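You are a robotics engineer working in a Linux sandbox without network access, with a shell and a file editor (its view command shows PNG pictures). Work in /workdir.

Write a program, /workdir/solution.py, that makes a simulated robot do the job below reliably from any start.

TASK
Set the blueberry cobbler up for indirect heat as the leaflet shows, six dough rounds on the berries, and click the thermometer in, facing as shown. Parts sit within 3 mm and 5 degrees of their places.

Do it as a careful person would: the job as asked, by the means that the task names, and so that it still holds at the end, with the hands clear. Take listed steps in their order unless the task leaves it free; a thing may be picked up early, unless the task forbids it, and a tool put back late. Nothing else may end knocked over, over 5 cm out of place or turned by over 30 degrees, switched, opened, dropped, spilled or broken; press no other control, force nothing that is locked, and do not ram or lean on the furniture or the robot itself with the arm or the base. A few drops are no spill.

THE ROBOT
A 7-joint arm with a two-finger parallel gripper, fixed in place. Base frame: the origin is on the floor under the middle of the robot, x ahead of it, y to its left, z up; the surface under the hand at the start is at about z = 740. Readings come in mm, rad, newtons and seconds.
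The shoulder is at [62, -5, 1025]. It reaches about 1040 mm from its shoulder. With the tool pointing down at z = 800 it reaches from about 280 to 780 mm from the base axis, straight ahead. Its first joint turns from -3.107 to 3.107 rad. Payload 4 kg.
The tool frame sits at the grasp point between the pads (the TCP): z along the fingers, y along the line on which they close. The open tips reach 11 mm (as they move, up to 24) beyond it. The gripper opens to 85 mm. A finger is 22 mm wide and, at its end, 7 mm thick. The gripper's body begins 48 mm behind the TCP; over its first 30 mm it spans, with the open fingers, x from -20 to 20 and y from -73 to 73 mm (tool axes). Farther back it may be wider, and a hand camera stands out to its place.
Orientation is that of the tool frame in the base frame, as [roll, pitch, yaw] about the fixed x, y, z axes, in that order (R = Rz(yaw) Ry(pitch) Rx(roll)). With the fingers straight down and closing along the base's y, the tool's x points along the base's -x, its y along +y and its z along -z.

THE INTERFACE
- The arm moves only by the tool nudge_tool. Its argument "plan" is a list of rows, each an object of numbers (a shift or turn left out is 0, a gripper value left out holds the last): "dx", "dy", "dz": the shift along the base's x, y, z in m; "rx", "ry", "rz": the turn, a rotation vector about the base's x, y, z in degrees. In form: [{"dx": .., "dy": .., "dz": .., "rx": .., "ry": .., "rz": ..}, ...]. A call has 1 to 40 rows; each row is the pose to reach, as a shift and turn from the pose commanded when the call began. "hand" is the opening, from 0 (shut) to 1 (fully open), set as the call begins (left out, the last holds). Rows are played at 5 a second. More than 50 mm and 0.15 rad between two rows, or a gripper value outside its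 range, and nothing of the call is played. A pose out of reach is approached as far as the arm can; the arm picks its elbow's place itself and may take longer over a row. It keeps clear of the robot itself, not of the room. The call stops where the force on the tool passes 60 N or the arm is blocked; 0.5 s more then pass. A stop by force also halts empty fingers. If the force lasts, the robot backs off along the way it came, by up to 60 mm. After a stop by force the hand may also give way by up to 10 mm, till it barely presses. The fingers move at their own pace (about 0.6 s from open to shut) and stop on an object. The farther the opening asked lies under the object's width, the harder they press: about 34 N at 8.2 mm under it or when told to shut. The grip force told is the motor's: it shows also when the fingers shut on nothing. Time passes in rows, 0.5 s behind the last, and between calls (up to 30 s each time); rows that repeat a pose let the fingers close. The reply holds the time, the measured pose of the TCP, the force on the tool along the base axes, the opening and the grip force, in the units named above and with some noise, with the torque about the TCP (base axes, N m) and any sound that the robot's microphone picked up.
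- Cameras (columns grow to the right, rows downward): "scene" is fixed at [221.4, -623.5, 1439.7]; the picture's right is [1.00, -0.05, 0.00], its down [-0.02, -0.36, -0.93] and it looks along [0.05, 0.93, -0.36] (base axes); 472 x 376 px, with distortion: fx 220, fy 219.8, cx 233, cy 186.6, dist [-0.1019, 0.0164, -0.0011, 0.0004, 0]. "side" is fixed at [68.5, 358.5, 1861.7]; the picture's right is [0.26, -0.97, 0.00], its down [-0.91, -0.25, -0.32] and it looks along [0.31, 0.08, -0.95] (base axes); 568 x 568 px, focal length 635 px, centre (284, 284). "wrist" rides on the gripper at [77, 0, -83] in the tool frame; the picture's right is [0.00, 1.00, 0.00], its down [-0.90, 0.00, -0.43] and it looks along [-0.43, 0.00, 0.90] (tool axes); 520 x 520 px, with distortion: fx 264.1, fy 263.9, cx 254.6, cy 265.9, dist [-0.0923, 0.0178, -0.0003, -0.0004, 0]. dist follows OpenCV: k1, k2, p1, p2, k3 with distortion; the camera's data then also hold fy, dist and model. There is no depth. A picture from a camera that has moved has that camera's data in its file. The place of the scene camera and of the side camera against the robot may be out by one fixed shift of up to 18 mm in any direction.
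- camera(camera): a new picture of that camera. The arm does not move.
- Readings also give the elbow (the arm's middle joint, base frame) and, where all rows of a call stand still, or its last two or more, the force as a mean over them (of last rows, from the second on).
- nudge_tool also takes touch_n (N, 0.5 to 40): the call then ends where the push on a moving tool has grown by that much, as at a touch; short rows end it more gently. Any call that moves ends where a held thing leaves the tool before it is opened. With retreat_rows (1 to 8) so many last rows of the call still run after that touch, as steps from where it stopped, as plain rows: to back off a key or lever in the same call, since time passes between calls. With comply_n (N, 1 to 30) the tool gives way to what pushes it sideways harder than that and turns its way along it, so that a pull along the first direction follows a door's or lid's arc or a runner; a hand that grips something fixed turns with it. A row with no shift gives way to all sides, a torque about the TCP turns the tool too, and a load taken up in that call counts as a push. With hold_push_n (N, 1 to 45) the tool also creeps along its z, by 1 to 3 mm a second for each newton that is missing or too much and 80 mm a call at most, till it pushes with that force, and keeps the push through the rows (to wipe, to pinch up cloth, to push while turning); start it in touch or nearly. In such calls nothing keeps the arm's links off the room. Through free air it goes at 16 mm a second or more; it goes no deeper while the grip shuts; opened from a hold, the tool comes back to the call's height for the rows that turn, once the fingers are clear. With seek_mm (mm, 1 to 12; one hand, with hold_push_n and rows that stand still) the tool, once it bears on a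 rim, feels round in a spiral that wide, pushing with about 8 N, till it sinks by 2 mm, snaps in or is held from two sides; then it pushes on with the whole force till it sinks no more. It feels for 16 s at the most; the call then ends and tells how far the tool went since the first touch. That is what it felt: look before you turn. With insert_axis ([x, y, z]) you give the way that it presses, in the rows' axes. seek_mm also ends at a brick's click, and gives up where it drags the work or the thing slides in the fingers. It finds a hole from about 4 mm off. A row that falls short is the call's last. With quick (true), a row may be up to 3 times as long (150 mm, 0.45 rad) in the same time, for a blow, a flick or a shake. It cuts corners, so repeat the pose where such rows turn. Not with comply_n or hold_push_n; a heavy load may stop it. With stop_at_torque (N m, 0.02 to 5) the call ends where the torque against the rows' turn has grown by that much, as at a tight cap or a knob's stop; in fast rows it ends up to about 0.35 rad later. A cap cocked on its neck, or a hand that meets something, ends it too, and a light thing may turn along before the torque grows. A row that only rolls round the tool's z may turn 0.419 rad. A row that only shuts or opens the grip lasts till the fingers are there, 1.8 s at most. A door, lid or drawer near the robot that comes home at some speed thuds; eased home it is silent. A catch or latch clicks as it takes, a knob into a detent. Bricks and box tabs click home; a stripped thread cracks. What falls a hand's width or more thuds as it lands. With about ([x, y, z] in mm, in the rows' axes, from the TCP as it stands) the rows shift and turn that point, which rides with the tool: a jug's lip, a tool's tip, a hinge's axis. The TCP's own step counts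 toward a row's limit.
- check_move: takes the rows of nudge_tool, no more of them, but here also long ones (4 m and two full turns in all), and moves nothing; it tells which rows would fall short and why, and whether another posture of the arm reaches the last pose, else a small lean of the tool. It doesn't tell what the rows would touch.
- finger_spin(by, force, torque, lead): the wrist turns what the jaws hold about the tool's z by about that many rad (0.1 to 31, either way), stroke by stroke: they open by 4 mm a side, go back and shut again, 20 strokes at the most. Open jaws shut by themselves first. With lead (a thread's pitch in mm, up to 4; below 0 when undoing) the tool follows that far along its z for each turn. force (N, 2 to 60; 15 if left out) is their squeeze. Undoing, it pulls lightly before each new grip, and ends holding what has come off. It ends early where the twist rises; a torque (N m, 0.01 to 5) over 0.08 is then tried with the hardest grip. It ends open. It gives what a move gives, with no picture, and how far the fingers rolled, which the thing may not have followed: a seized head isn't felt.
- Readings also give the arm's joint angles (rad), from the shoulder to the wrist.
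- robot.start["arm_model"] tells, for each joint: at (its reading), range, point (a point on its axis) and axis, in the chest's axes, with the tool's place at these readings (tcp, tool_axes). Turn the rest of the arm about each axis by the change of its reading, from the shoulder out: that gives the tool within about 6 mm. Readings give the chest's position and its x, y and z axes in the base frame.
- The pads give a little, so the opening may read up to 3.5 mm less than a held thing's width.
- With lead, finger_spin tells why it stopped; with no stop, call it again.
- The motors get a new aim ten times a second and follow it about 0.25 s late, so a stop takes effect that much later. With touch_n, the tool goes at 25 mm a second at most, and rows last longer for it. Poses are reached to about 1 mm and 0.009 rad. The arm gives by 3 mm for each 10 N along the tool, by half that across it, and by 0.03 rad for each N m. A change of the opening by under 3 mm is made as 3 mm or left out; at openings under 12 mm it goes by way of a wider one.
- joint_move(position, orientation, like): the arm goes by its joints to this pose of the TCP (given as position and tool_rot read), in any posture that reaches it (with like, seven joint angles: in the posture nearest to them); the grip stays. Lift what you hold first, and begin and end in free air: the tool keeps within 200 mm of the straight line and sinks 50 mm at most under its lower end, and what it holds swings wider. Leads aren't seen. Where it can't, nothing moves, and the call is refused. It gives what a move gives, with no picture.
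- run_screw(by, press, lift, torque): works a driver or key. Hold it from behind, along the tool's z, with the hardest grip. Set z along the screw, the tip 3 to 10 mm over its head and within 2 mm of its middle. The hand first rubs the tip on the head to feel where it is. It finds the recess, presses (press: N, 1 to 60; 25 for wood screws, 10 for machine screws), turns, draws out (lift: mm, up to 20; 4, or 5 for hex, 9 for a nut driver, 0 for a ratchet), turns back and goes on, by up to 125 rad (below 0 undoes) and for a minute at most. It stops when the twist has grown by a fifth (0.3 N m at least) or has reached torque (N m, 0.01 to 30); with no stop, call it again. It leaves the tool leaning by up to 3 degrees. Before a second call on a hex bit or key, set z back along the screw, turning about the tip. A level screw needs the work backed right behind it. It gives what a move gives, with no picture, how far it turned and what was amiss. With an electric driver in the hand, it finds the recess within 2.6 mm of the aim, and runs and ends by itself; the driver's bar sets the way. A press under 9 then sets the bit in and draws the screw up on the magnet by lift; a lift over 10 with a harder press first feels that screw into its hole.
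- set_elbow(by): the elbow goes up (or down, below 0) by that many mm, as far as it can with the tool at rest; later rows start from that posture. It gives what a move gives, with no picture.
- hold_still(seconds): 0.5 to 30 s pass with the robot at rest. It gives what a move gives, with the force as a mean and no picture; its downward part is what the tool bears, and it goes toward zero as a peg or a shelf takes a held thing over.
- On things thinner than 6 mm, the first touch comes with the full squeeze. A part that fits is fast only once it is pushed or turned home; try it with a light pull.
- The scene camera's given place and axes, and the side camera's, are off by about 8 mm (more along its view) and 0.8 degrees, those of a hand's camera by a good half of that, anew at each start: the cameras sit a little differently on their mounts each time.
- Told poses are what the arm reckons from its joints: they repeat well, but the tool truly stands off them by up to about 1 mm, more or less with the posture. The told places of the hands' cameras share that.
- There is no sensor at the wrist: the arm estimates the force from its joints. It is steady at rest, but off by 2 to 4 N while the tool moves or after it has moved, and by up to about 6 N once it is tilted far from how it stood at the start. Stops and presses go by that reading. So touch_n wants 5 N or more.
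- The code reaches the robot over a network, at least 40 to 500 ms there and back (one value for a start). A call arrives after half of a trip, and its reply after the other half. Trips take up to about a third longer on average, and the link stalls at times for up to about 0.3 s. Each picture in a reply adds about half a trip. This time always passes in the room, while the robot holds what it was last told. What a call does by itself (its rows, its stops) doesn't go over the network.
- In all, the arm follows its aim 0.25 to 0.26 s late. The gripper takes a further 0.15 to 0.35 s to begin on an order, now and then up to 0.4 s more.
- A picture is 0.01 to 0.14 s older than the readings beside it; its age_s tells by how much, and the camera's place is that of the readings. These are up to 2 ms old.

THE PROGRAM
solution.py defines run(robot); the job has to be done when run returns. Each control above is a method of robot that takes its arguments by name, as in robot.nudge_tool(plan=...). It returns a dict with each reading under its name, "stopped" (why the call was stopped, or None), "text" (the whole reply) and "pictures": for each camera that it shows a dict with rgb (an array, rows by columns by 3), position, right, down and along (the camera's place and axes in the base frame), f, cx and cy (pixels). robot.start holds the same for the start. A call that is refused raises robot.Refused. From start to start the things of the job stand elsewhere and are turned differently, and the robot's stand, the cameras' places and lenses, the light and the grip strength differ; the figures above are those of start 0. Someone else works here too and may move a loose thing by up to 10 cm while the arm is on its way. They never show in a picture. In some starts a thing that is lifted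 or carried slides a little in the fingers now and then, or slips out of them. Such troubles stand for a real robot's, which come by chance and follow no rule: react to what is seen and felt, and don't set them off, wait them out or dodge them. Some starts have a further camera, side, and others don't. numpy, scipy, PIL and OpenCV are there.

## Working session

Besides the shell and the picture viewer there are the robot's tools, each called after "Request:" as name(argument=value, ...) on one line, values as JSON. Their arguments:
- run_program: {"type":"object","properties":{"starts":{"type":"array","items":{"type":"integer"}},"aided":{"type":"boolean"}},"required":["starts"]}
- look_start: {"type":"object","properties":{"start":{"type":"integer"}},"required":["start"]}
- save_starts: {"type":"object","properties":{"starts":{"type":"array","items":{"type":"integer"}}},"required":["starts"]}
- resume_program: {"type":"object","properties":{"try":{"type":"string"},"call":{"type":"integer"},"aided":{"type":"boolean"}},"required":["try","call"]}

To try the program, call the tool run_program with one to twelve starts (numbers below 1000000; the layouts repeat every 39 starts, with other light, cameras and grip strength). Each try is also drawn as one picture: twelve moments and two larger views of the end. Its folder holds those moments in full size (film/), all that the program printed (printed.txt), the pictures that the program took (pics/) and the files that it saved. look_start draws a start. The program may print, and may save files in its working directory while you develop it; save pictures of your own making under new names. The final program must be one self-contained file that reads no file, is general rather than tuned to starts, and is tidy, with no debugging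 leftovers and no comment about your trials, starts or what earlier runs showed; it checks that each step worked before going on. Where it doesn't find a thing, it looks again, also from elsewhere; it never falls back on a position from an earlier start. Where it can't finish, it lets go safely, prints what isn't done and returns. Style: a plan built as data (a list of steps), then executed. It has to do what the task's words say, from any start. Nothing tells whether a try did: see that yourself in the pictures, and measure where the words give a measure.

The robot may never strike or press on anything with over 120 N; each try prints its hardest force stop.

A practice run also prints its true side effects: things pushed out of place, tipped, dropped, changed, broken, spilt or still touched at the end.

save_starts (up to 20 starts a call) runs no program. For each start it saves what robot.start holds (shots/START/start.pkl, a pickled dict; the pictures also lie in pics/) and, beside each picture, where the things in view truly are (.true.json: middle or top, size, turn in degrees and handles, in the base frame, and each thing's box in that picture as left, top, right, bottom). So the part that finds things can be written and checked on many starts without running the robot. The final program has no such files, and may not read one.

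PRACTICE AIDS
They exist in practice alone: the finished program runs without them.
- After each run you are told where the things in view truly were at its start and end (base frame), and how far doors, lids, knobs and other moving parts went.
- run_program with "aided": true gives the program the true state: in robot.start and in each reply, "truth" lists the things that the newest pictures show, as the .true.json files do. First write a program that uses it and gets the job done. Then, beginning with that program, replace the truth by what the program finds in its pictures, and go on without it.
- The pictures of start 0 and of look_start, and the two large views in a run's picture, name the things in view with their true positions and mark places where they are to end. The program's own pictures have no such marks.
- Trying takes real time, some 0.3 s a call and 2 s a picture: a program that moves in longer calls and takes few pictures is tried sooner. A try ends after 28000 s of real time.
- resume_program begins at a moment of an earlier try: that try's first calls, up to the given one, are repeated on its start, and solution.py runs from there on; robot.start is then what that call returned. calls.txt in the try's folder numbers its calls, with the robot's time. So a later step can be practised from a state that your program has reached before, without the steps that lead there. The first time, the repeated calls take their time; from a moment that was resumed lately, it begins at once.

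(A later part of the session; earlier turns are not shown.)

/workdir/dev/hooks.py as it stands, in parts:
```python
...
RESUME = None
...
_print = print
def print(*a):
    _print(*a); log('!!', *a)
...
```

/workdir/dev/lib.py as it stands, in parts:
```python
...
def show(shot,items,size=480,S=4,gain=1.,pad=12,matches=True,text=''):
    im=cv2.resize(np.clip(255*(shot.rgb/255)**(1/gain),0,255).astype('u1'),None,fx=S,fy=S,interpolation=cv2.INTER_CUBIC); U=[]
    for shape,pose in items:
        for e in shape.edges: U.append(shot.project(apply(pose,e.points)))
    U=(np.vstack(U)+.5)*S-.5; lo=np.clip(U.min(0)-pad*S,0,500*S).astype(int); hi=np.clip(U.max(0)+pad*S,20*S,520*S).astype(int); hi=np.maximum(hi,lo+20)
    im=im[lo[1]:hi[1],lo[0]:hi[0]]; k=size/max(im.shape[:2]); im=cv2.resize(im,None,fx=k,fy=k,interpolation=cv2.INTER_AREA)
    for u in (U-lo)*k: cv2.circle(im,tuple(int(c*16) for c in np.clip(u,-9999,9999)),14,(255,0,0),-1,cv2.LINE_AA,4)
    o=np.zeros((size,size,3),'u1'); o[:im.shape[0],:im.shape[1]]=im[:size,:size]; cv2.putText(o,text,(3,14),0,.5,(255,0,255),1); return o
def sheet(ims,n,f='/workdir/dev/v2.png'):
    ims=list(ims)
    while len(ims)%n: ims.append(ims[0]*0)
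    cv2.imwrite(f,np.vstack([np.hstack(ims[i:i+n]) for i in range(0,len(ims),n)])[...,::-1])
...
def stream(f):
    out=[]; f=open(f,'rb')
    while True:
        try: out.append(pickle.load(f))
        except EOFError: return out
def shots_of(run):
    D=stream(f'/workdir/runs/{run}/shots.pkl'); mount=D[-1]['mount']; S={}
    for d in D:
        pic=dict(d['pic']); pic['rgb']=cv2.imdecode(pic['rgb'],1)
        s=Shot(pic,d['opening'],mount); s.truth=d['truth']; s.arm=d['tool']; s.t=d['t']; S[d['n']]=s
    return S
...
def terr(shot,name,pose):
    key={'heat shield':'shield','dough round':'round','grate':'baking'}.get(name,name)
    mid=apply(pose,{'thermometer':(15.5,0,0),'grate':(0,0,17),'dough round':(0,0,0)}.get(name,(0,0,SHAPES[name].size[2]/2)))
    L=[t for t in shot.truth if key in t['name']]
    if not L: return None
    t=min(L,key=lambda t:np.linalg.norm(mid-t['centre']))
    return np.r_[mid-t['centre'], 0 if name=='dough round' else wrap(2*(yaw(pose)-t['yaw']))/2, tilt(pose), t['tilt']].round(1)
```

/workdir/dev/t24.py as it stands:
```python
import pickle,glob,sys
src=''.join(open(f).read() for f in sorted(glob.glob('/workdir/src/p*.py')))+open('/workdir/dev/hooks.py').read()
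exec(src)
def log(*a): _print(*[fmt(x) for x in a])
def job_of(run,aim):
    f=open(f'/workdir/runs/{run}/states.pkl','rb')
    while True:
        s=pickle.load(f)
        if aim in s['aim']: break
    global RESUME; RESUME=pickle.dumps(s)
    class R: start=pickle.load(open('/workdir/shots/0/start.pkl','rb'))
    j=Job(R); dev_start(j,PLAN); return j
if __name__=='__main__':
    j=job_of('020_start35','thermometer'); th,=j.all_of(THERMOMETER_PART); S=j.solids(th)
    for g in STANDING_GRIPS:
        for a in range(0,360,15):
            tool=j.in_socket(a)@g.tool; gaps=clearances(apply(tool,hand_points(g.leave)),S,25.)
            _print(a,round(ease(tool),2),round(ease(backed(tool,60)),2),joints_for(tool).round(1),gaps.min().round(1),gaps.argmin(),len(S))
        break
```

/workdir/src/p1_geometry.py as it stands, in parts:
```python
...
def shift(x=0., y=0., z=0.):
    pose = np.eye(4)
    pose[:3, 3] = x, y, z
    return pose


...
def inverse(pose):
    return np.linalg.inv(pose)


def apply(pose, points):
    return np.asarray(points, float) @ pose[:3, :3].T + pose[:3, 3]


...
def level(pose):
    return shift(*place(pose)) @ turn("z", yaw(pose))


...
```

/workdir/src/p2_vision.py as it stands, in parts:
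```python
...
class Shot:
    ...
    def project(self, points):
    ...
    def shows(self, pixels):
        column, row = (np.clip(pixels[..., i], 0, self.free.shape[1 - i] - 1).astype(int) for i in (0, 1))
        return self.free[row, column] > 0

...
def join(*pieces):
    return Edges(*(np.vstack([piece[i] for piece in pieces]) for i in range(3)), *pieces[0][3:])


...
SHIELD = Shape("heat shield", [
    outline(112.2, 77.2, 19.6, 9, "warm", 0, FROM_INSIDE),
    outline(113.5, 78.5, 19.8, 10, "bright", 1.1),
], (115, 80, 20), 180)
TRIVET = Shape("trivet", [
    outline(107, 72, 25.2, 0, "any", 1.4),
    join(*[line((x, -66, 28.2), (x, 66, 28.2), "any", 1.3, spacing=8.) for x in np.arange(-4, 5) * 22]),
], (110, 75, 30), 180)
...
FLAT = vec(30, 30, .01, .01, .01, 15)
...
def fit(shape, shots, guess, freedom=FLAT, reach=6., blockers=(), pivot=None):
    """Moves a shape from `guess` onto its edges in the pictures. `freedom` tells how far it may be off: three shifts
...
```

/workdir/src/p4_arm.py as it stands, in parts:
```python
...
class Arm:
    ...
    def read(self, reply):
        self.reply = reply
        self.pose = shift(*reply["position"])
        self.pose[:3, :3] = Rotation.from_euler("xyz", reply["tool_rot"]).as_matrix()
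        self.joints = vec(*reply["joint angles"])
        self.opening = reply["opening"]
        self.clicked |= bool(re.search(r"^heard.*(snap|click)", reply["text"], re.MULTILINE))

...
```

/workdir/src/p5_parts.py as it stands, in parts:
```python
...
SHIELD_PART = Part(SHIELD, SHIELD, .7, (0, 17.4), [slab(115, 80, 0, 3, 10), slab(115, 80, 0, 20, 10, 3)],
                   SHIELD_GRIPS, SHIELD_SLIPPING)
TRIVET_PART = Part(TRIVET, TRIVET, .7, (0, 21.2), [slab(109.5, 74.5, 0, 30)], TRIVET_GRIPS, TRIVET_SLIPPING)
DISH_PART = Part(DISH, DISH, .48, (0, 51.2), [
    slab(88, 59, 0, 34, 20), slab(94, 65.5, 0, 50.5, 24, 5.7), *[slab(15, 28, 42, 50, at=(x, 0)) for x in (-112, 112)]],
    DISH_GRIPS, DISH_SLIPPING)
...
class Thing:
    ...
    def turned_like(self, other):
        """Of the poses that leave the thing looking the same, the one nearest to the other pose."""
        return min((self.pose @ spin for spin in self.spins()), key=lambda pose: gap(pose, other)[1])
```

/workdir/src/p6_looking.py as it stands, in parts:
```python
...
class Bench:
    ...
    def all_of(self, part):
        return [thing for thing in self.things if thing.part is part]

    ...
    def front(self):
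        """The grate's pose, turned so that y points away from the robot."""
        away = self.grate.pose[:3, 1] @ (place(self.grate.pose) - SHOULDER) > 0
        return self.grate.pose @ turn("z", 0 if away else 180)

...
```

Request:
run_program(starts=[37,38,27,32,57,58,62,64], aided=true)

```text
start 37: the program ran to its end; ended at 567 s after 292 calls; force stops 0; side effects: none; picture: runs/043_start37/film.png
truly, at the start (base frame, mm): iron baking grate middle [523.0, -423.0, 757.0], turned -179.0 degrees; heat shield middle [827.0, -486.0, 750.0], turned -93.0 degrees; wire trivet middle [98.0, -585.0, 755.0], turned -89.0 degrees; blueberry dish middle [143.0, -268.0, 766.0], turned 179.0 degrees; dough round middle [638.0, -194.0, 754.0], turned -108.0 degrees; dough round middle [555.0, -168.0, 755.0], turned -48.0 degrees; dough round middle [259.0, -425.0, 750.0], turned -54.0 degrees; dough round middle [719.0, -326.0, 750.0], turned 0.0 degrees; dough round middle [505.0, -280.0, 758.0], turned -88.0 degrees; dough round middle [429.0, -280.0, 758.0], turned -65.0 degrees; grate thermometer middle [831.0, -274.0, 748.0], turned -140.0 degrees; floured board middle [505.0, -243.0, 744.0], turned -180.0 degrees
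truly, at the end (base frame, mm): iron baking grate middle [523.0, -423.0, 757.0], turned -179.0 degrees; heat shield middle [537.0, -424.0, 767.0], turned -179.0 degrees; wire trivet middle [537.0, -425.0, 776.0], turned 1.0 degrees; blueberry dish middle [538.0, -423.0, 817.0], turned 1.0 degrees; dough round middle [482.0, -396.0, 835.0], turned -114.0 degrees; dough round middle [593.0, -395.0, 835.0], turned -89.0 degrees; dough round middle [537.0, -396.0, 835.0], turned -70.0 degrees; dough round middle [539.0, -451.0, 835.0], turned -50.0 degrees; dough round middle [482.0, -452.0, 835.0], turned -87.0 degrees; dough round middle [594.0, -451.0, 835.0], turned -27.0 degrees; grate thermometer middle [391.0, -348.0, 798.0], turned -179.0 degrees; floured board middle [505.0, -243.0, 744.0], turned 180.0 degrees; wooden block middle [735.0, -225.0, 751.0], turned -180.0 degrees; leaflet middle [503.0, -670.0, 873.0], turned 180.0 degrees
Trouble with the front middle dough round: the dough round isn't where it was.
Done.

start 38: the program ran to its end; ended at 752 s after 315 calls; force stops 0; side effects: none; picture: runs/043_start38/film.png
truly, at the start (base frame, mm): iron baking grate middle [480.0, 435.0, 757.0], turned -90.0 degrees; heat shield middle [455.0, 704.0, 750.0], turned -166.0 degrees; wire trivet middle [566.0, 102.0, 755.0], turned -172.0 degrees; blueberry dish middle [307.0, 69.0, 766.0], turned 91.0 degrees; dough round middle [241.0, 614.0, 750.0], turned -176.0 degrees; dough round middle [236.0, 491.0, 758.0], turned -158.0 degrees; dough round middle [315.0, 369.0, 758.0], turned 174.0 degrees; dough round middle [305.0, 438.0, 758.0], turned 73.0 degrees; dough round middle [221.0, 369.0, 756.0], turned -10.0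 degrees; dough round middle [291.0, 238.0, 750.0], turned 174.0 degrees; grate thermometer middle [332.0, 565.0, 755.0], turned 31.0 degrees; gas valve middle [415.0, -150.0, 764.0], turned -73.0 degrees; gas valve middle [485.0, -150.0, 764.0], turned -56.0 degrees; gas valve middle [345.0, -150.0, 764.0], turned -90.0 degrees; sealing washer middle [473.0, -235.0, 762.0], turned -90.0 degrees; sealing washer middle [415.0, -235.0, 762.0], turned -90.0 degrees
truly, at the end (base frame, mm): iron baking grate middle [480.0, 435.0, 757.0], turned -90.0 degrees; heat shield middle [480.0, 448.0, 767.0], turned -90.0 degrees; wire trivet middle [480.0, 449.0, 776.0], turned -90.0 degrees; blueberry dish middle [479.0, 449.0, 817.0], turned -90.0 degrees; dough round middle [507.0, 392.0, 835.0], turned 155.0 degrees; dough round middle [452.0, 393.0, 835.0], turned 171.0 degrees; dough round middle [508.0, 505.0, 835.0], turned -110.0 degrees; dough round middle [508.0, 450.0, 835.0], turned 20.0 degrees; dough round middle [452.0, 506.0, 835.0], turned -93.0 degrees; dough round middle [451.0, 449.0, 835.0], turned 167.0 degrees; grate thermometer middle [402.0, 304.0, 798.0], turned -90.0 degrees; floured board middle [293.0, 455.0, 744.0], turned -90.0 degrees; leaflet middle [742.0, 476.0, 873.0], turned -100.0 degrees; wooden block middle [275.0, 685.0, 751.0], turned -90.0 degrees
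Done.

start 27: the program ran to its end; ended at 572 s after 315 calls; force stops 0; side effects: none; picture: runs/043_start27/film.png
truly, at the start (base frame, mm): iron baking grate middle [530.0, 435.0, 757.0], turned -90.0 degrees; heat shield middle [489.0, 754.0, 750.0], turned -175.0 degrees; wire trivet middle [550.0, 143.0, 755.0], turned -90.0 degrees; blueberry dish middle [366.0, 127.0, 766.0], turned -85.0 degrees; dough round middle [302.0, 508.0, 758.0], turned -94.0 degrees; dough round middle [384.0, 548.0, 756.0], turned -76.0 degrees; dough round middle [364.0, 307.0, 757.0], turned 166.0 degrees; dough round middle [521.0, 621.0, 750.0], turned 76.0 degrees; dough round middle [306.0, 366.0, 758.0], turned -100.0 degrees; dough round middle [278.0, 594.0, 750.0], turned 81.0 degrees; grate thermometer middle [322.0, 449.0, 756.0], turned 34.0 degrees; gas valve middle [465.0, -150.0, 764.0], turned -73.0 degrees; gas valve middle [535.0, -150.0, 764.0], turned -56.0 degrees; gas valve middle [395.0, -150.0, 764.0], turned -90.0 degrees; sealing washer middle [523.0, -235.0, 762.0], turned -90.0 degrees; sealing washer middle [465.0, -235.0, 762.0], turned -90.0 degrees
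truly, at the end (base frame, mm): iron baking grate middle [530.0, 435.0, 757.0], turned -90.0 degrees; heat shield middle [531.0, 449.0, 767.0], turned -90.0 degrees; wire trivet middle [532.0, 449.0, 776.0], turned -90.0 degrees; blueberry dish middle [531.0, 450.0, 817.0], turned 90.0 degrees; dough round middle [558.0, 393.0, 835.0], turned -117.0 degrees; dough round middle [559.0, 450.0, 835.0], turned -116.0 degrees; dough round middle [502.0, 505.0, 835.0], turned -79.0 degrees; dough round middle [558.0, 506.0, 835.0], turned 127.0 degrees; dough round middle [504.0, 392.0, 835.0], turned -115.0 degrees; dough round middle [503.0, 449.0, 835.0], turned 21.0 degrees; grate thermometer middle [452.0, 305.0, 798.0], turned -90.0 degrees; floured board middle [334.0, 430.0, 744.0], turned -94.0 degrees; leaflet middle [758.0, 437.0, 873.0], turned -86.0 degrees; wooden block middle [325.0, 685.0, 751.0], turned -90.0 degrees
Trouble with the dish on the trivet: the dish isn't in the fingers.
Trouble with the dish on the trivet: the dish isn't in the fingers.
Done.

start 32: the program ran to its end; ended at 617 s after 339 calls; force stops 0; side effects: none; picture: runs/043_start32/film.png
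truly, at the start (base frame, mm): iron baking grate middle [485.0, -447.0, 757.0], turned -178.0 degrees; heat shield middle [765.0, -419.0, 750.0], turned 107.0 degrees; wire trivet middle [120.0, -510.0, 755.0], turned -42.0 degrees; blueberry dish middle [237.0, -244.0, 766.0], turned 179.0 degrees; dough round middle [624.0, -207.0, 758.0], turned -53.0 degrees; dough round middle [513.0, -186.0, 758.0], turned 36.0 degrees; dough round middle [438.0, -209.0, 758.0], turned -136.0 degrees; dough round middle [595.0, -298.0, 758.0], turned 155.0 degrees; dough round middle [511.0, -259.0, 758.0], turned -74.0 degrees; dough round middle [436.0, -283.0, 758.0], turned -67.0 degrees; grate thermometer middle [795.0, -204.0, 748.0], turned 35.0 degrees; floured board middle [513.0, -249.0, 744.0], turned 178.0 degrees; wooden block middle [745.0, -231.0, 751.0], turned 164.0 degrees
truly, at the end (base frame, mm): iron baking grate middle [485.0, -447.0, 757.0], turned -178.0 degrees; heat shield middle [499.0, -447.0, 767.0], turned -178.0 degrees; wire trivet middle [498.0, -446.0, 776.0], turned 2.0 degrees; blueberry dish middle [498.0, -448.0, 817.0], turned 2.0 degrees; dough round middle [497.0, -421.0, 835.0], turned -114.0 degrees; dough round middle [556.0, -474.0, 835.0], turned -76.0 degrees; dough round middle [442.0, -421.0, 835.0], turned -111.0 degrees; dough round middle [443.0, -477.0, 835.0], turned -136.0 degrees; dough round middle [499.0, -476.0, 835.0], turned -110.0 degrees; dough round middle [554.0, -419.0, 835.0], turned -74.0 degrees; grate thermometer middle [351.0, -375.0, 798.0], turned -178.0 degrees; floured board middle [513.0, -249.0, 744.0], turned 178.0 degrees; leaflet middle [495.0, -678.0, 873.0], turned -179.0 degrees; wooden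 block middle [745.0, -231.0, 751.0], turned 165.0 degrees
Trouble with the trivet in the shield: the trivet isn't in the fingers.
Trouble with the back right dough round: the dough round isn't where it was.
Done.

start 57: the program ran to its end; ended at 916 s after 386 calls; force stops 0; side effects: none; picture: runs/043_start57/film.png
truly, at the start (base frame, mm): iron baking grate middle [540.0, 480.0, 757.0], turned -88.0 degrees; heat shield middle [528.0, 781.0, 750.0], turned -176.0 degrees; wire trivet middle [561.0, 186.0, 755.0], turned 180.0 degrees; blueberry dish middle [348.0, 174.0, 766.0], turned -85.0 degrees; dough round middle [271.0, 595.0, 756.0], turned -93.0 degrees; dough round middle [274.0, 460.0, 757.0], turned -145.0 degrees; dough round middle [274.0, 364.0, 750.0], turned -62.0 degrees; dough round middle [347.0, 837.0, 750.0], turned 62.0 degrees; dough round middle [392.0, 583.0, 758.0], turned -58.0 degrees; dough round middle [391.0, 418.0, 758.0], turned -70.0 degrees; grate thermometer middle [350.0, 675.0, 748.0], turned 66.0 degrees; floured board middle [343.0, 505.0, 744.0], turned -90.0 degrees; wooden block middle [325.0, 735.0, 751.0], turned -90.0 degrees
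truly, at the end (base frame, mm): iron baking grate middle [540.0, 480.0, 757.0], turned -88.0 degrees; heat shield middle [540.0, 494.0, 767.0], turned 92.0 degrees; wire trivet middle [541.0, 500.0, 776.0], turned 93.0 degrees; blueberry dish middle [540.0, 494.0, 817.0], turned 92.0 degrees; dough round middle [512.0, 493.0, 835.0], turned -117.0 degrees; dough round middle [510.0, 549.0, 835.0], turned 178.0 degrees; dough round middle [513.0, 438.0, 835.0], turned -79.0 degrees; dough round middle [567.0, 495.0, 835.0], turned 3.0 degrees; dough round middle [569.0, 440.0, 835.0], turned -63.0 degrees; dough round middle [566.0, 551.0, 835.0], turned -76.0 degrees; grate thermometer middle [466.0, 347.0, 798.0], turned -88.0 degrees; floured board middle [343.0, 505.0, 744.0], turned -90.0 degrees; leaflet middle [800.0, 499.0, 873.0], turned -91.0 degrees; wooden block middle [325.0, 735.0, 751.0], turned -90.0 degrees
Trouble with the front right dough round: the dough round isn't in the fingers.
Done.

start 58: the program ran to its end; ended at 695 s after 308 calls; force stops 0; side effects: none; picture: runs/043_start58/film.png
truly, at the start (base frame, mm): iron baking grate middle [579.0, 496.0, 757.0], turned -93.0 degrees; heat shield middle [556.0, 781.0, 750.0], turned 17.0 degrees; wire trivet middle [679.0, 86.0, 755.0], turned -178.0 degrees; blueberry dish middle [394.0, 175.0, 766.0], turned -94.0 degrees; dough round middle [345.0, 608.0, 757.0], turned -53.0 degrees; dough round middle [344.0, 489.0, 758.0], turned -67.0 degrees; dough round middle [342.0, 350.0, 750.0], turned 81.0 degrees; dough round middle [418.0, 565.0, 758.0], turned -21.0 degrees; dough round middle [418.0, 489.0, 758.0], turned 2.0 degrees; dough round middle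 [586.0, 253.0, 750.0], turned -32.0 degrees; grate thermometer middle [337.0, 697.0, 748.0], turned 5.0 degrees; floured board middle [381.0, 489.0, 744.0], turned -90.0 degrees
truly, at the end (base frame, mm): iron baking grate middle [579.0, 496.0, 757.0], turned -93.0 degrees; heat shield middle [581.0, 510.0, 767.0], turned 86.0 degrees; wire trivet middle [582.0, 510.0, 776.0], turned -93.0 degrees; blueberry dish middle [581.0, 509.0, 817.0], turned 86.0 degrees; dough round middle [605.0, 453.0, 835.0], turned -82.0 degrees; dough round middle [609.0, 509.0, 835.0], turned -93.0 degrees; dough round middle [554.0, 511.0, 835.0], turned 172.0 degrees; dough round middle [551.0, 455.0, 835.0], turned -39.0 degrees; dough round middle [612.0, 563.0, 835.0], turned 44.0 degrees; dough round middle [556.0, 568.0, 835.0], turned -6.0 degrees; grate thermometer middle [493.0, 370.0, 798.0], turned -94.0 degrees; floured board middle [381.0, 489.0, 744.0], turned -90.0 degrees; leaflet middle [828.0, 578.0, 873.0], turned -87.0 degrees; wooden block middle [375.0, 735.0, 751.0], turned -90.0 degrees
Done.

start 62: the program ran to its end; ended at 670 s after 361 calls; force stops 0; side effects: none; picture: runs/043_start62/film.png
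truly, at the start (base frame, mm): iron baking grate middle [542.0, 484.0, 757.0], turned -88.0 degrees; heat shield middle [517.0, 790.0, 750.0], turned 18.0 degrees; wire trivet middle [585.0, 136.0, 755.0], turned -19.0 degrees; blueberry dish middle [360.0, 177.0, 766.0], turned -82.0 degrees; dough round middle [294.0, 478.0, 758.0], turned 91.0 degrees; dough round middle [304.0, 402.0, 758.0], turned -14.0 degrees; dough round middle [308.0, 659.0, 750.0], turned 58.0 degrees; dough round middle [263.0, 846.0, 750.0], turned 60.0 degrees; dough round middle [373.0, 497.0, 758.0], turned 6.0 degrees; dough round middle [533.0, 292.0, 750.0], turned 168.0 degrees; grate thermometer middle [353.0, 572.0, 756.0], turned -170.0 degrees
truly, at the end (base frame, mm): iron baking grate middle [542.0, 484.0, 757.0], turned -88.0 degrees; heat shield middle [543.0, 498.0, 767.0], turned 92.0 degrees; wire trivet middle [544.0, 498.0, 776.0], turned -88.0 degrees; blueberry dish middle [542.0, 498.0, 817.0], turned 92.0 degrees; dough round middle [518.0, 441.0, 835.0], turned 70.0 degrees; dough round middle [512.0, 553.0, 835.0], turned -27.0 degrees; dough round middle [571.0, 499.0, 835.0], turned 8.0 degrees; dough round middle [514.0, 497.0, 835.0], turned -11.0 degrees; dough round middle [571.0, 443.0, 835.0], turned -12.0 degrees; dough round middle [570.0, 555.0, 835.0], turned 125.0 degrees; grate thermometer middle [470.0, 350.0, 798.0], turned -88.0 degrees; floured board middle [336.0, 494.0, 744.0], turned -86.0 degrees; leaflet middle [792.0, 563.0, 873.0], turned -89.0 degrees; wooden block middle [325.0, 735.0, 751.0], turned -90.0 degrees
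Trouble with the thermometer clicked in, facing the front: the thermometer isn't in the fingers.
Done.

start 64: the program ran to its end; ended at 415 s after 161 calls; force stops 0; side effects: none; picture: runs/043_start64/film.png
truly, at the start (base frame, mm): iron baking grate middle [535.0, -430.0, 757.0], turned -180.0 degrees; heat shield middle [818.0, -470.0, 750.0], turned 4.0 degrees; wire trivet middle [191.0, -533.0, 755.0], turned -118.0 degrees; blueberry dish middle [216.0, -254.0, 766.0], turned 176.0 degrees; dough round middle [717.0, -249.0, 750.0], turned 5.0 degrees; dough round middle [544.0, -185.0, 758.0], turned 68.0 degrees; dough round middle [414.0, -200.0, 750.0], turned -144.0 degrees; dough round middle [732.0, -337.0, 750.0], turned -22.0 degrees; dough round middle [555.0, -280.0, 758.0], turned -88.0 degrees; dough round middle [422.0, -285.0, 754.0], turned -27.0 degrees; grate thermometer middle [738.0, -155.0, 747.0], turned -22.0 degrees; floured board middle [555.0, -243.0, 744.0], turned -180.0 degrees; leaflet middle [556.0, -678.0, 873.0], turned 178.0 degrees
truly, at the end (base frame, mm): iron baking grate middle [535.0, -430.0, 757.0], turned -180.0 degrees; heat shield middle [550.0, -431.0, 767.0], turned 0.0 degrees; wire trivet middle [550.0, -431.0, 776.0], turned -180.0 degrees; blueberry dish middle [548.0, -430.0, 817.0], turned 0.0 degrees; dough round middle [717.0, -249.0, 750.0], turned 5.0 degrees; dough round middle [549.0, -403.0, 835.0], turned 8.0 degrees; dough round middle [419.0, -239.0, 762.0], turned -175.0 degrees; dough round middle [732.0, -337.0, 750.0], turned -22.0 degrees; dough round middle [555.0, -280.0, 758.0], turned -88.0 degrees; dough round middle [422.0, -285.0, 754.0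], turned -27.0 degrees; grate thermometer middle [738.0, -155.0, 747.0], turned -22.0 degrees; floured board middle [555.0, -243.0, 744.0], turned -180.0 degrees; wooden block middle [785.0, -225.0, 751.0], turned -180.0 degrees; leaflet middle [556.0, -678.0, 873.0], turned 178.0 degrees
Trouble with the front left dough round: the dough round isn't in the fingers.
Trouble with the front left dough round: the dough round isn't where it was.
Trouble with the front left dough round: the dough round isn't where it was.
Trouble with the front left dough round: the dough round isn't where it was.
Trouble with the front left dough round: the dough round isn't where it was.
Trouble with the front left dough round: the dough round isn't where it was.
Trouble with the front left dough round: the dough round isn't where it was.
Trouble with the front left dough round: the dough round isn't where it was.
Not done: the front left dough round; the front right dough round; the back middle dough round; the back left dough round; the back right dough round; a look over the six rounds; the thermometer clicked in, facing the front; the last look over the cobbler.
```

```bash
cd /workdir && ls runs/043_start57; sed -n '/== the trivet/,/== the front middle/p' runs/043_start57/log.txt | grep -v "  way\|seek\|by joints" | cut -c1-175; echo; sed -n '/== the front left/,$p' runs/043_start64/log.txt | grep -v "  way\|by joints" | cut -c1-175 | head -34
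```

```text
calls.txt
film
film.png
holds.pkl
log.txt
pics
printed.txt
shots.pkl
solution.py
states.pkl
== the trivet in the shield t 112.50
  #15 top trivet [561.1 185.5 739.9] tilt 0.0 err [ 0.1 -0.5 -0.1] yaw -0.1 truetilt 0
  grip trivet lean 0 (0.00 0.23)
  near 0.90 (1.21 0.44)
  #16 near trivet [561.1 185.5 739.9] tilt 0.0 err [ 0.1 -0.5 -0.1] yaw -0.1 truetilt 0
  shut 48.00 38.50 (-0.60 -0.50 -0.40) [-0.2 -0.1 -0.2]
  #17 hold (0.82 False [ 0.3  0.1 -0.4] [-0.7 -0.5 -0.4]) 48.00 38.60 err [0.5 0.2 0.9] yaw 0.3 truetilt 0
  #18 hold (0.77 False [ 0.   0.1 -0.5] [-0.7 -0.5 -0.3]) 48.00 38.90 err [-0.6 -0.7 -0.1] yaw 0.0 truetilt 0
  lowered [ 0.3  0.4 -0. ] [ 0.7  0.  -0.3] 3.20 48.00 38.60
  grate 0.98 (0.27 0.06)
  #19 sits trivet (0 0) 0.86 miss 2.00 [ 1.6 -1.3] err [-0.2 -0.2  0.1] yaw 0.5 truetilt 0
== the dish on the trivet t 158.70
  #20 top dish [348.6 173.3 739.9] tilt 0.0 err [ 0.6 -0.7 -0.1] yaw 0.3 truetilt 0
  grip dish lean 13 (0.00 0.23)
  near 0.85 (0.48 0.45)
  #21 near dish [348.6 173.3 739.9] tilt 0.0 err [ 0.6 -0.7 -0.1] yaw 0.3 truetilt 0
  shut 3.60 34.80 (2.00 -0.60 2.90) [0.4 0.4 0.7]
  #22 hold (0.73 False [ 0.6 -0.4  1.5] [-1.  -0.3 -0.5]) 3.60 35.20 err [-0.3 -1.9 -2.5] yaw 0.6 truetilt 1
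  #23 hold (0.77 False [-0.4 -0.8  1.6] [ 7.6  1.7 -0.4]) 4.40 36.70 err [-2.4  0.5  1.7] yaw 0.9 truetilt 6
    nudge 204.40 stopped in row 7: the force on the tool changed by ()  (9.20 0.57) (-0.30 -2.40 -3.00) 4.00 35.20
  lowered [ 5.6 -2.8 18. ] [ 1.5 -0.7  6. ] -3.00 4.00 35.20
  grate 0.92 (0.10 0.08)
  #24 sits dish (0 0) 0.81 miss 4.79 [ 4.4 -2. ] err [ 0.6 -0.   0.1] yaw 0.0 truetilt 0
  #25 top dish [543.5 492.  792.9] tilt 0.5 err [ 0.8 -0.   1.9] yaw 0.1 truetilt 0
  grip dish lean 13 (0.00 0.07)
  near 0.83 (2.55 1.45)
  #26 near dish [543.5 492.  792.9] tilt 0.5 err [ 0.8 -0.   1.9] yaw 0.1 truetilt 0
  shut 3.60 35.40 (-0.90 -1.00 1.10) [-0.1 -0.4  1.2]
  #27 hold (0.62 False [ 0.3 -0.3  0.9] [ 6.9  0.1 -0.4]) 4.80 36.90 err [-0.9 -0.2  0.7] yaw 0.4 truetilt 6
  #28 hold (0.55 False [ 0.5 -0.4  1.6] [ 7.6  0.5 -0.6]) 4.80 36.90 err [ 0.2  0.5 -0.5] yaw 0.7 truetilt 7
  lowered [ 6.6 -1.4 15.7] [ 0.4 -0.4  2.3] 2.30 4.00 34.90
  grate 0.86 (0.34 0.05)
  #29 sits dish (0 0) 0.79 miss 2.51 [ 1.9 -1.7] err [ 0.3 -1.4  0.1] yaw -0.0 truetilt 0
  #30 top dish [540.9 493.6 791.1] tilt 0.0 err [-0.1 -0.4  0.1] yaw 0.1 truetilt 0
  grip dish lean 13 (0.00 0.07)
  near 0.78 (1.54 1.08)
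  #31 near dish [540.9 493.6 791.1] tilt 0.0 err [-0.1 -0.4  0.1] yaw 0.1 truetilt 0
  shut 3.60 35.40 (0.70 -0.60 1.10) [ 0.  -0.6  0.3]
  #32 hold (0.61 False [ 0.5 -0.   0.3] [-0.4 -0.3 -0.2]) 3.60 35.50 err [ 1.1  0.1 -1.1] yaw 0.4 truetilt 1
  #33 hold (0.64 False [ 0.2 -0.6  1.7] [-1.5 -0.  -0.4]) 3.60 35.20 err [ 0.7  1.1 -1.9] yaw 0.7 truetilt 1
  lowered [-1.1  0.  -0.1] [ 0.1  0.1 -0.5] 1.80 3.60 35.30
  grate 0.90 (0.32 0.12)
  #34 sits dish (0 0) 0.77 miss 1.66 [ 0.8 -1.4] err [-0.1 -1.3  0.1] yaw 0.4 truetilt 0
== the front middle dough round t 294.80

== the front left dough round t 206.70
    seek dough round (0.91 0.90 0.90 0.89 0.89 0.26)
  #31 top dough round [ 413.2 -200.2  751.6] tilt 1.9 err [-0.8 -0.2  1.6] yaw 0.0 truetilt 0
  grip dough round lean 0 (0.00 0.77)
  near 0.76 (2.62 1.46)
  #32 near dough round [ 413.  -200.2  749.8] tilt 0.0 err [-1.  -0.2 -0.2] yaw 0.0 truetilt 0
  shut 42.50 1.20 (-1.70 -0.80 -1.00) [-0.1  0.  -0.4]
    nudge 227.30 stopped in row 6: the held thing left the tool; th ()  (0.85 0.32) (-1.00 -1.00 0.00) 41.50 0.00
  #33 round 0.00 41.50 0.00 err [-5.7 41.6 28.6] yaw 0.0 truetilt 99
  lost 41.50 0.00
!! Trouble with the front left dough round: the dough round isn't in the fingers.
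    seek dough round (0.36 0.33 0.24 0.22 0.21 0.19)
    seek dough round (0.94 0.93 0.93 0.93 0.82 0.72)
    seek dough round (0.80 0.25 0.23 0.22 0.20 0.16)
    seek dough round (0.86 0.78 0.77 0.53 0.49 0.44)
  #37 top dough round [ 418.3 -239.2  762.3] tilt 90.0 err [-0.7 -0.2  0.3] yaw 0.0 truetilt 90
  grip dough round lean 64 (0.64 0.73)
  near 0.34 (0.70 1.32)
!! Trouble with the front left dough round: the dough round isn't where it was.
    seek dough round (0.82 0.22 0.22 0.19 0.19 0.18)
  #40 top dough round [ 418.  -239.2  762.2] tilt 90.0 err [-1.  -0.2  0.2] yaw 0.0 truetilt 90
  grip dough round lean 64 (0.64 0.74)
  near 0.33 (0.42 0.88)
!! Trouble with the front left dough round: the dough round isn't where it was.
    seek dough round (0.83 0.24 0.22 0.18 0.17 0.16)
  #43 top dough round [ 418.2 -239.2  762.3] tilt 90.0 err [-0.8 -0.2  0.3] yaw 0.0 truetilt 90
  grip dough round lean 64 (0.64 0.74)
  near 0.32 (0.97 0.78)
!! Trouble with the front left dough round: the dough round isn't where it was.
    seek dough round (0.82 0.26 0.23 0.20 0.19 0.17)
  #46 top dough round [ 418.1 -239.2  762.2] tilt 90.0 err [-0.9 -0.2  0.2] yaw 0.0 truetilt 90
  grip dough round lean 64 (0.64 0.73)
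  near 0.35 (0.66 0.46)
!! Trouble with the front left dough round: the dough round isn't where it was.
```

```bash
cd /workdir && grep -B3 "isn't where it was" runs/03[3-9]*/log.txt runs/04*/log.txt | grep " near \| top " | cut -c6-150 | uniq | head -40; python3 - <<'E'
exec(open('/workdir/dev/lib.py').read())
for d in stream('/workdir/runs/043_start57/shots.pkl')[17:36]:
    print(d['n'],[(t['name'][-6:],t['centre'],t['yaw']) for t in d['truth'] if any(k in t['name'] for k in ('trivet','shield','dish'))])
E
```

```text
033_start14/log.txt-  near 0.00 (4.36 0.10)
033_start7/log.txt-  near 0.03 (2.03 1.08)
033_start8/log.txt-  near 0.28 (2.85 0.70)
036_start17/log.txt-  near 0.02 (0.86 0.74)
038_start25/log.txt-  near 0.14 (2.05 1.96)
038_start25/log.txt-  near 0.14 (3.79 1.61)
038_start25/log.txt-  near 0.12 (2.43 2.06)
038_start25/log.txt-  near 0.09 (1.31 0.47)
038_start25/log.txt-  near 0.15 (4.71 0.77)
038_start29/log.txt-  near 0.09 (1.84 0.21)
040_start27/log.txt-  near 0.11 (5.56 3.99)
040_start32/log.txt-  near 0.87 (4.01 2.43)
043_start32/log.txt-  near 0.11 (0.98 0.18)
043_start37/log.txt-  near 0.00 (0.30 0.00)
043_start64/log.txt-  near 0.34 (0.70 1.32)
043_start64/log.txt-  near 0.33 (0.42 0.88)
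043_start64/log.txt-  near 0.32 (0.97 0.78)
043_start64/log.txt-  near 0.35 (0.66 0.46)
043_start64/log.txt-  near 0.34 (1.54 0.62)
043_start64/log.txt-  near 0.35 (0.85 0.90)
043_start64/log.txt-  near 0.34 (0.62 1.10)
18 [('shield', [540.0, 494.0, 767.0], 92.0), ('trivet', [540.0, 494.0, 796.0], 92.0), ('y dish', [348.0, 174.0, 766.0], -85.0)]
19 [('shield', [540.0, 494.0, 767.0], 92.0), ('trivet', [541.0, 493.0, 776.0], 92.0), ('y dish', [348.0, 174.0, 766.0], -85.0)]
20 [('shield', [540.0, 494.0, 767.0], 92.0), ('trivet', [541.0, 493.0, 776.0], 92.0), ('y dish', [348.0, 174.0, 766.0], -85.0)]
21 [('shield', [540.0, 494.0, 767.0], 92.0), ('trivet', [541.0, 493.0, 776.0], 92.0), ('y dish', [348.0, 174.0, 766.0], -85.0)]
22 [('shield', [540.0, 494.0, 767.0], 92.0), ('trivet', [541.0, 493.0, 776.0], 92.0), ('y dish', [349.0, 174.0, 807.0], -85.0)]
23 [('shield', [540.0, 494.0, 767.0], 92.0), ('trivet', [541.0, 500.0, 776.0], 93.0), ('y dish', [539.0, 493.0, 824.0], 92.0)]
24 [('shield', [540.0, 494.0, 767.0], 92.0), ('trivet', [541.0, 500.0, 776.0], 93.0), ('y dish', [543.0, 492.0, 817.0], 92.0)]
25 [('shield', [540.0, 494.0, 767.0], 92.0), ('trivet', [541.0, 500.0, 776.0], 93.0), ('y dish', [543.0, 492.0, 817.0], 92.0)]
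26 [('shield', [540.0, 494.0, 767.0], 92.0), ('trivet', [541.0, 500.0, 776.0], 93.0), ('y dish', [543.0, 492.0, 817.0], 92.0)]
27 [('shield', [540.0, 494.0, 767.0], 92.0), ('trivet', [541.0, 500.0, 776.0], 93.0), ('y dish', [542.0, 493.0, 849.0], 92.0)]
28 [('shield', [540.0, 494.0, 767.0], 92.0), ('trivet', [541.0, 500.0, 776.0], 93.0), ('y dish', [544.0, 494.0, 842.0], 92.0)]
29 [('shield', [540.0, 494.0, 767.0], 92.0), ('trivet', [541.0, 500.0, 776.0], 93.0), ('y dish', [541.0, 494.0, 817.0], 92.0)]
30 [('shield', [540.0, 494.0, 767.0], 92.0), ('trivet', [541.0, 500.0, 776.0], 93.0), ('y dish', [541.0, 494.0, 817.0], 92.0)]
31 [('shield', [540.0, 494.0, 767.0], 92.0), ('trivet', [541.0, 500.0, 776.0], 93.0), ('y dish', [541.0, 494.0, 817.0], 92.0)]
32 [('shield', [540.0, 494.0, 767.0], 92.0), ('trivet', [541.0, 500.0, 776.0], 93.0), ('y dish', [540.0, 494.0, 858.0], 92.0)]
33 [('shield', [540.0, 494.0, 767.0], 92.0), ('trivet', [541.0, 500.0, 776.0], 93.0), ('y dish', [539.0, 494.0, 838.0], 92.0)]
34 [('shield', [540.0, 494.0, 767.0], 92.0), ('trivet', [541.0, 500.0, 776.0], 93.0), ('y dish', [540.0, 494.0, 817.0], 92.0)]
35 [('shield', [540.0, 494.0, 767.0], 92.0), ('trivet', [541.0, 500.0, 776.0], 93.0), ('y dish', [540.0, 494.0, 817.0], 92.0)]
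36 [('shield', [540.0, 494.0, 767.0], 92.0), ('trivet', [541.0, 500.0, 776.0], 93.0), ('y dish', [540.0, 494.0, 817.0], 92.0)]
```

```bash
cd /workdir && cat > dev/t69.py <<'E'
"""trivet and shield under the dish from oblique shots"""
import sys; A=sys.argv[1:]
exec(open('/workdir/dev/lib.py').read()); exec(open('/workdir/dev/t24.py').read().split("if __name__")[0])
R=np.random.default_rng(0); ims=[]
for d in sorted(glob.glob('/workdir/runs/'+A[0]+'*')):
    run=d.split('/')[-1]
    try: j=job_of(run,'front middle')
    except Exception: continue
    S=shots_of(run); t0=pickle.loads(RESUME)['t']; F=j.front(); dish,=j.all_of(DISH_PART); tv,=j.all_of(TRIVET_PART); sh,=j.all_of(SHIELD_PART)
    covers=[(dish.pose,(94,65,50)),(dish.pose,(90,60,25)),(dish.pose,(86,56,0)),(dish.pose,(127,28,46))]
    out=[]
    for n,s in S.items():
        if s.t<t0: continue
        e=apply(inverse(level(tv.turned_like(F))),s.eye); ang=np.degrees(np.arctan2(np.hypot(*e[:2]),e[2]))
        pts=apply(tv.turned_like(F),[(x,-70,26) for x in range(-100,101,10)])
        if not(25<ang<55 and e[1]<-110 and abs(e[0])<130 and e[2]>150) or s.shows(s.project(pts)).mean()<.9: continue
        g=tv.pose@shift(*R.uniform(-4,4,2)); f=fit(TRIVET,[s],g,FLAT,6.,covers)
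        g2=sh.pose@shift(*R.uniform(-3,3,2)); f2=fit(SHIELD,[s],g2,FLAT,6.,covers)
        a,b=terr(s,'trivet',f.pose),terr(s,'heat shield',f2.pose)
        if a is None or b is None: continue
        loc=lambda v:(v[:3]@F[:3,:3])[:2].round(1)
        out.append('%s #%d ang %.0f e %s trivet %.2f d%.1f %s %.1f | shield %.2f %s'%(run,n,ang,e.round(),f.support,f.doubt,loc(a),a[3],f2.support,loc(b)))
        if len(out)==1: ims.append(show(s,[(TRIVET,f.pose)],420,text=run+' %d'%n))
    _print('\n'.join(out[:3]))
sheet(ims[:6],3)
E
python3 dev/t69.py '0[34][38]'
```

```text
033_start10 #33 ang 39 e [ -14. -128.  162.] trivet 0.58 d0.3 [-0.2 -2.1] 0.8 | shield 0.33 [1.9 2.2]
033_start10 #51 ang 47 e [ -85. -195.  197.] trivet 0.86 d0.3 [ 2.7 -0.1] -0.9 | shield 0.83 [-0.9  0.5]
033_start13 #50 ang 46 e [ -64. -198.  199.] trivet 0.93 d0.2 [ 0.1 -0.6] 0.4 | shield 0.79 [-0.6 -0. ]
033_start13 #55 ang 33 e [ -39. -121.  199.] trivet 0.91 d0.2 [ 3.1 -0.5] 0.4 | shield 0.70 [-2.6  0.4]
033_start13 #68 ang 42 e [ -41. -145.  169.] trivet 0.82 d0.3 [ 3.4 -0.4] 0.4 | shield 0.79 [0.1 0.2]
033_start14 #28 ang 53 e [-112. -227.  192.] trivet 0.95 d0.4 [-2.7 -1. ] -0.2 | shield 0.80 [-0.8 -1.1]
033_start14 #34 ang 43 e [-118. -137.  194.] trivet 0.80 d0.2 [ 1.3 -1.4] -0.2 | shield 0.86 [ 1.4 -1.3]
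033_start14 #55 ang 31 e [  13. -114.  195.] trivet 0.95 d0.3 [ 2.1 -1.7] -0.2 | shield 0.90 [ 0.9 -1.5]

033_start6 #27 ang 44 e [-101. -159.  198.] trivet 0.90 d0.2 [-0.3 -0.4] -0.8 | shield 0.59 [-2.6 -0.5]
033_start6 #53 ang 43 e [ -45. -184.  201.] trivet 0.94 d0.3 [ 2.8 -0.1] -1.0 | shield 0.91 [ 0.  -0.4]
033_start7 #40 ang 45 e [ -34. -195.  197.] trivet 0.97 d0.3 [ 1.3 -0.7] -0.1 | shield 0.86 [ 0.4 -0.6]
033_start7 #50 ang 35 e [  14. -225.  319.] trivet 0.96 d0.4 [ 1.5 -1. ] -0.2 | shield 0.78 [-0.7 -0.9]
033_start7 #82 ang 25 e [  -8. -149.  318.] trivet 1.00 d0.3 [ 1.5 -0.6] -0.2 | shield 0.78 [-2.2 -0.7]
033_start8 #55 ang 42 e [ -16. -181.  202.] trivet 1.00 d0.2 [ 0.2 -0.9] 0.6 | shield 0.82 [ 5.4 -1.1]
033_start8 #75 ang 45 e [ -59. -197.  203.] trivet 0.98 d0.3 [ 0.1 -0.9] 0.6 | shield 0.77 [ 2.7 -1. ]
033_start8 #79 ang 35 e [ -69. -115.  190.] trivet 0.74 d0.3 [-0.2 -0.9] 1.3 | shield 0.71 [-0.6 -0.8]

038_start26 #30 ang 51 e [-119. -195.  185.] trivet 0.95 d0.2 [ 1.4 -0.6] 0.1 | shield 0.82 [ 0.6 -0.1]
038_start27 #35 ang 51 e [-123. -200.  192.] trivet 0.94 d0.2 [-0.2  0.6] 0.1 | shield 0.83 [-1.2  0.9]
038_start27 #39 ang 36 e [-122. -199.  318.] trivet 0.98 d0.3 [-1.   0.8] 0.1 | shield 0.97 [-1.1  1. ]
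038_start27 #44 ang 35 e [  16. -225.  323.] trivet 1.00 d0.3 [-0.4  0.4] 0.1 | shield 0.90 [-4.1  0.7]
038_start28 #36 ang 52 e [-120. -209.  191.] trivet 0.89 d0.3 [-1.5 -1.5] 0.4 | shield 0.92 [-1.7 -0.8]
038_start28 #47 ang 33 e [ -60. -111.  192.] trivet 0.89 d0.2 [-3.2 -1.6] 0.6 | shield 0.78 [-1.  -0.6]
038_start28 #54 ang 43 e [ -63. -135.  163.] trivet 0.80 d0.2 [ 3.5 -1.5] 0.7 | shield 0.69 [ 1.2 -0.6]
038_start29 #36 ang 34 e [ -67. -116.  200.] trivet 0.94 d0.3 [ 3.9 -1.2] 0.1 | shield 0.79 [ 5.6 -0.2]
038_start30 #30 ang 45 e [ -72. -189.  206.] trivet 0.86 d0.3 [1.3 1. ] -0.8 | shield 0.57 [-3.3 -0.1]
038_start30 #36 ang 46 e [ -56. -205.  205.] trivet 0.92 d0.5 [2.1 1.2] -0.9 | shield 0.86 [ 2.7 -0.2]
038_start30 #37 ang 42 e [ -90. -114.  162.] trivet 0.87 d0.2 [-0.5  0.2] -0.3 | shield 0.70 [1.7 0.1]
038_start31 #39 ang 48 e [-105. -181.  190.] trivet 0.83 d0.2 [-3.8 -0.3] -0.8 | shield 0.58 [ 1.8 -0.4]
038_start33 #46 ang 50 e [ -64. -220.  194.] trivet 0.96 d0.2 [ 4.3 -0.4] 0.4 | shield 0.78 [0.1 0.2]
038_start33 #54 ang 41 e [ -48. -136.  168.] trivet 0.90 d0.2 [ 1.1 -0.6] 0.4 | shield 0.69 [1.5 0.2]
043_start27 #38 ang 51 e [-125. -200.  193.] trivet 0.84 d0.3 [ 3.4 -0.3] 0.5 | shield 0.89 [-0.9  0. ]
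043_start27 #67 ang 42 e [ -34. -179.  201.] trivet 0.96 d0.3 [ 0.7 -0.2] 0.5 | shield 0.84 [-0.4  0.2]
043_start32 #33 ang 47 e [-113. -175.  192.] trivet 0.80 d0.2 [ 0.1 -0.1] 0.4 | shield 0.61 [-2.  -0.1]
043_start37 #46 ang 45 e [ -88. -170.  192.] trivet 0.86 d0.2 [0.1 0.1] -0.4 | shield 0.60 [-3.4  0.1]
043_start38 #40 ang 43 e [ -21. -185.  203.] trivet 0.97 d0.2 [ 0.6 -0.3] 0.2 | shield 0.88 [-0.2  0.4]
043_start38 #47 ang 42 e [ -55. -134.  161.] trivet 0.89 d0.3 [ 1.8 -0.6] 0.2 | shield 0.77 [1.2 0.3]
043_start38 #68 ang 49 e [-130. -190.  199.] trivet 0.85 d0.2 [-0.4 -0.1] 0.1 | shield 0.84 [-1.5  0.5]
043_start57 #35 ang 50 e [ -89. -216.  196.] trivet 0.84 d0.2 [6.5 0.4] -0.2 | shield 0.84 [1.1 0.3]
043_start58 #33 ang 38 e [   7. -122.  154.] trivet 0.81 d0.2 [-2.7 -0.4] -0.2 | shield 0.67 [-0.7 -0.2]
043_start58 #45 ang 33 e [ -18. -118.  187.] trivet 0.97 d0.3 [ 0.5 -0.4] -0.2 | shield 0.83 [ 1.6 -0. ]
043_start58 #57 ang 41 e [  27. -152.  174.] trivet 0.88 d0.2 [ 0.8 -0.6] -0.3 | shield 0.79 [-0.1 -0.7]
043_start62 #64 ang 43 e [ -73. -138.  166.] trivet 0.96 d0.2 [-1.9 -0. ] -0.2 | shield 0.86 [ 2.7 -0.1]
043_start62 #73 ang 36 e [ -63. -135.  203.] trivet 0.97 d0.3 [ 4.5 -0.2] -0.3 | shield 0.59 [-2.1 -0. ]
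043_start62 #77 ang 28 e [  54. -114.  242.] trivet 0.98 d0.3 [ 4.  -0.1] -0.3 | shield 0.90 [ 1.7 -0.1]
```

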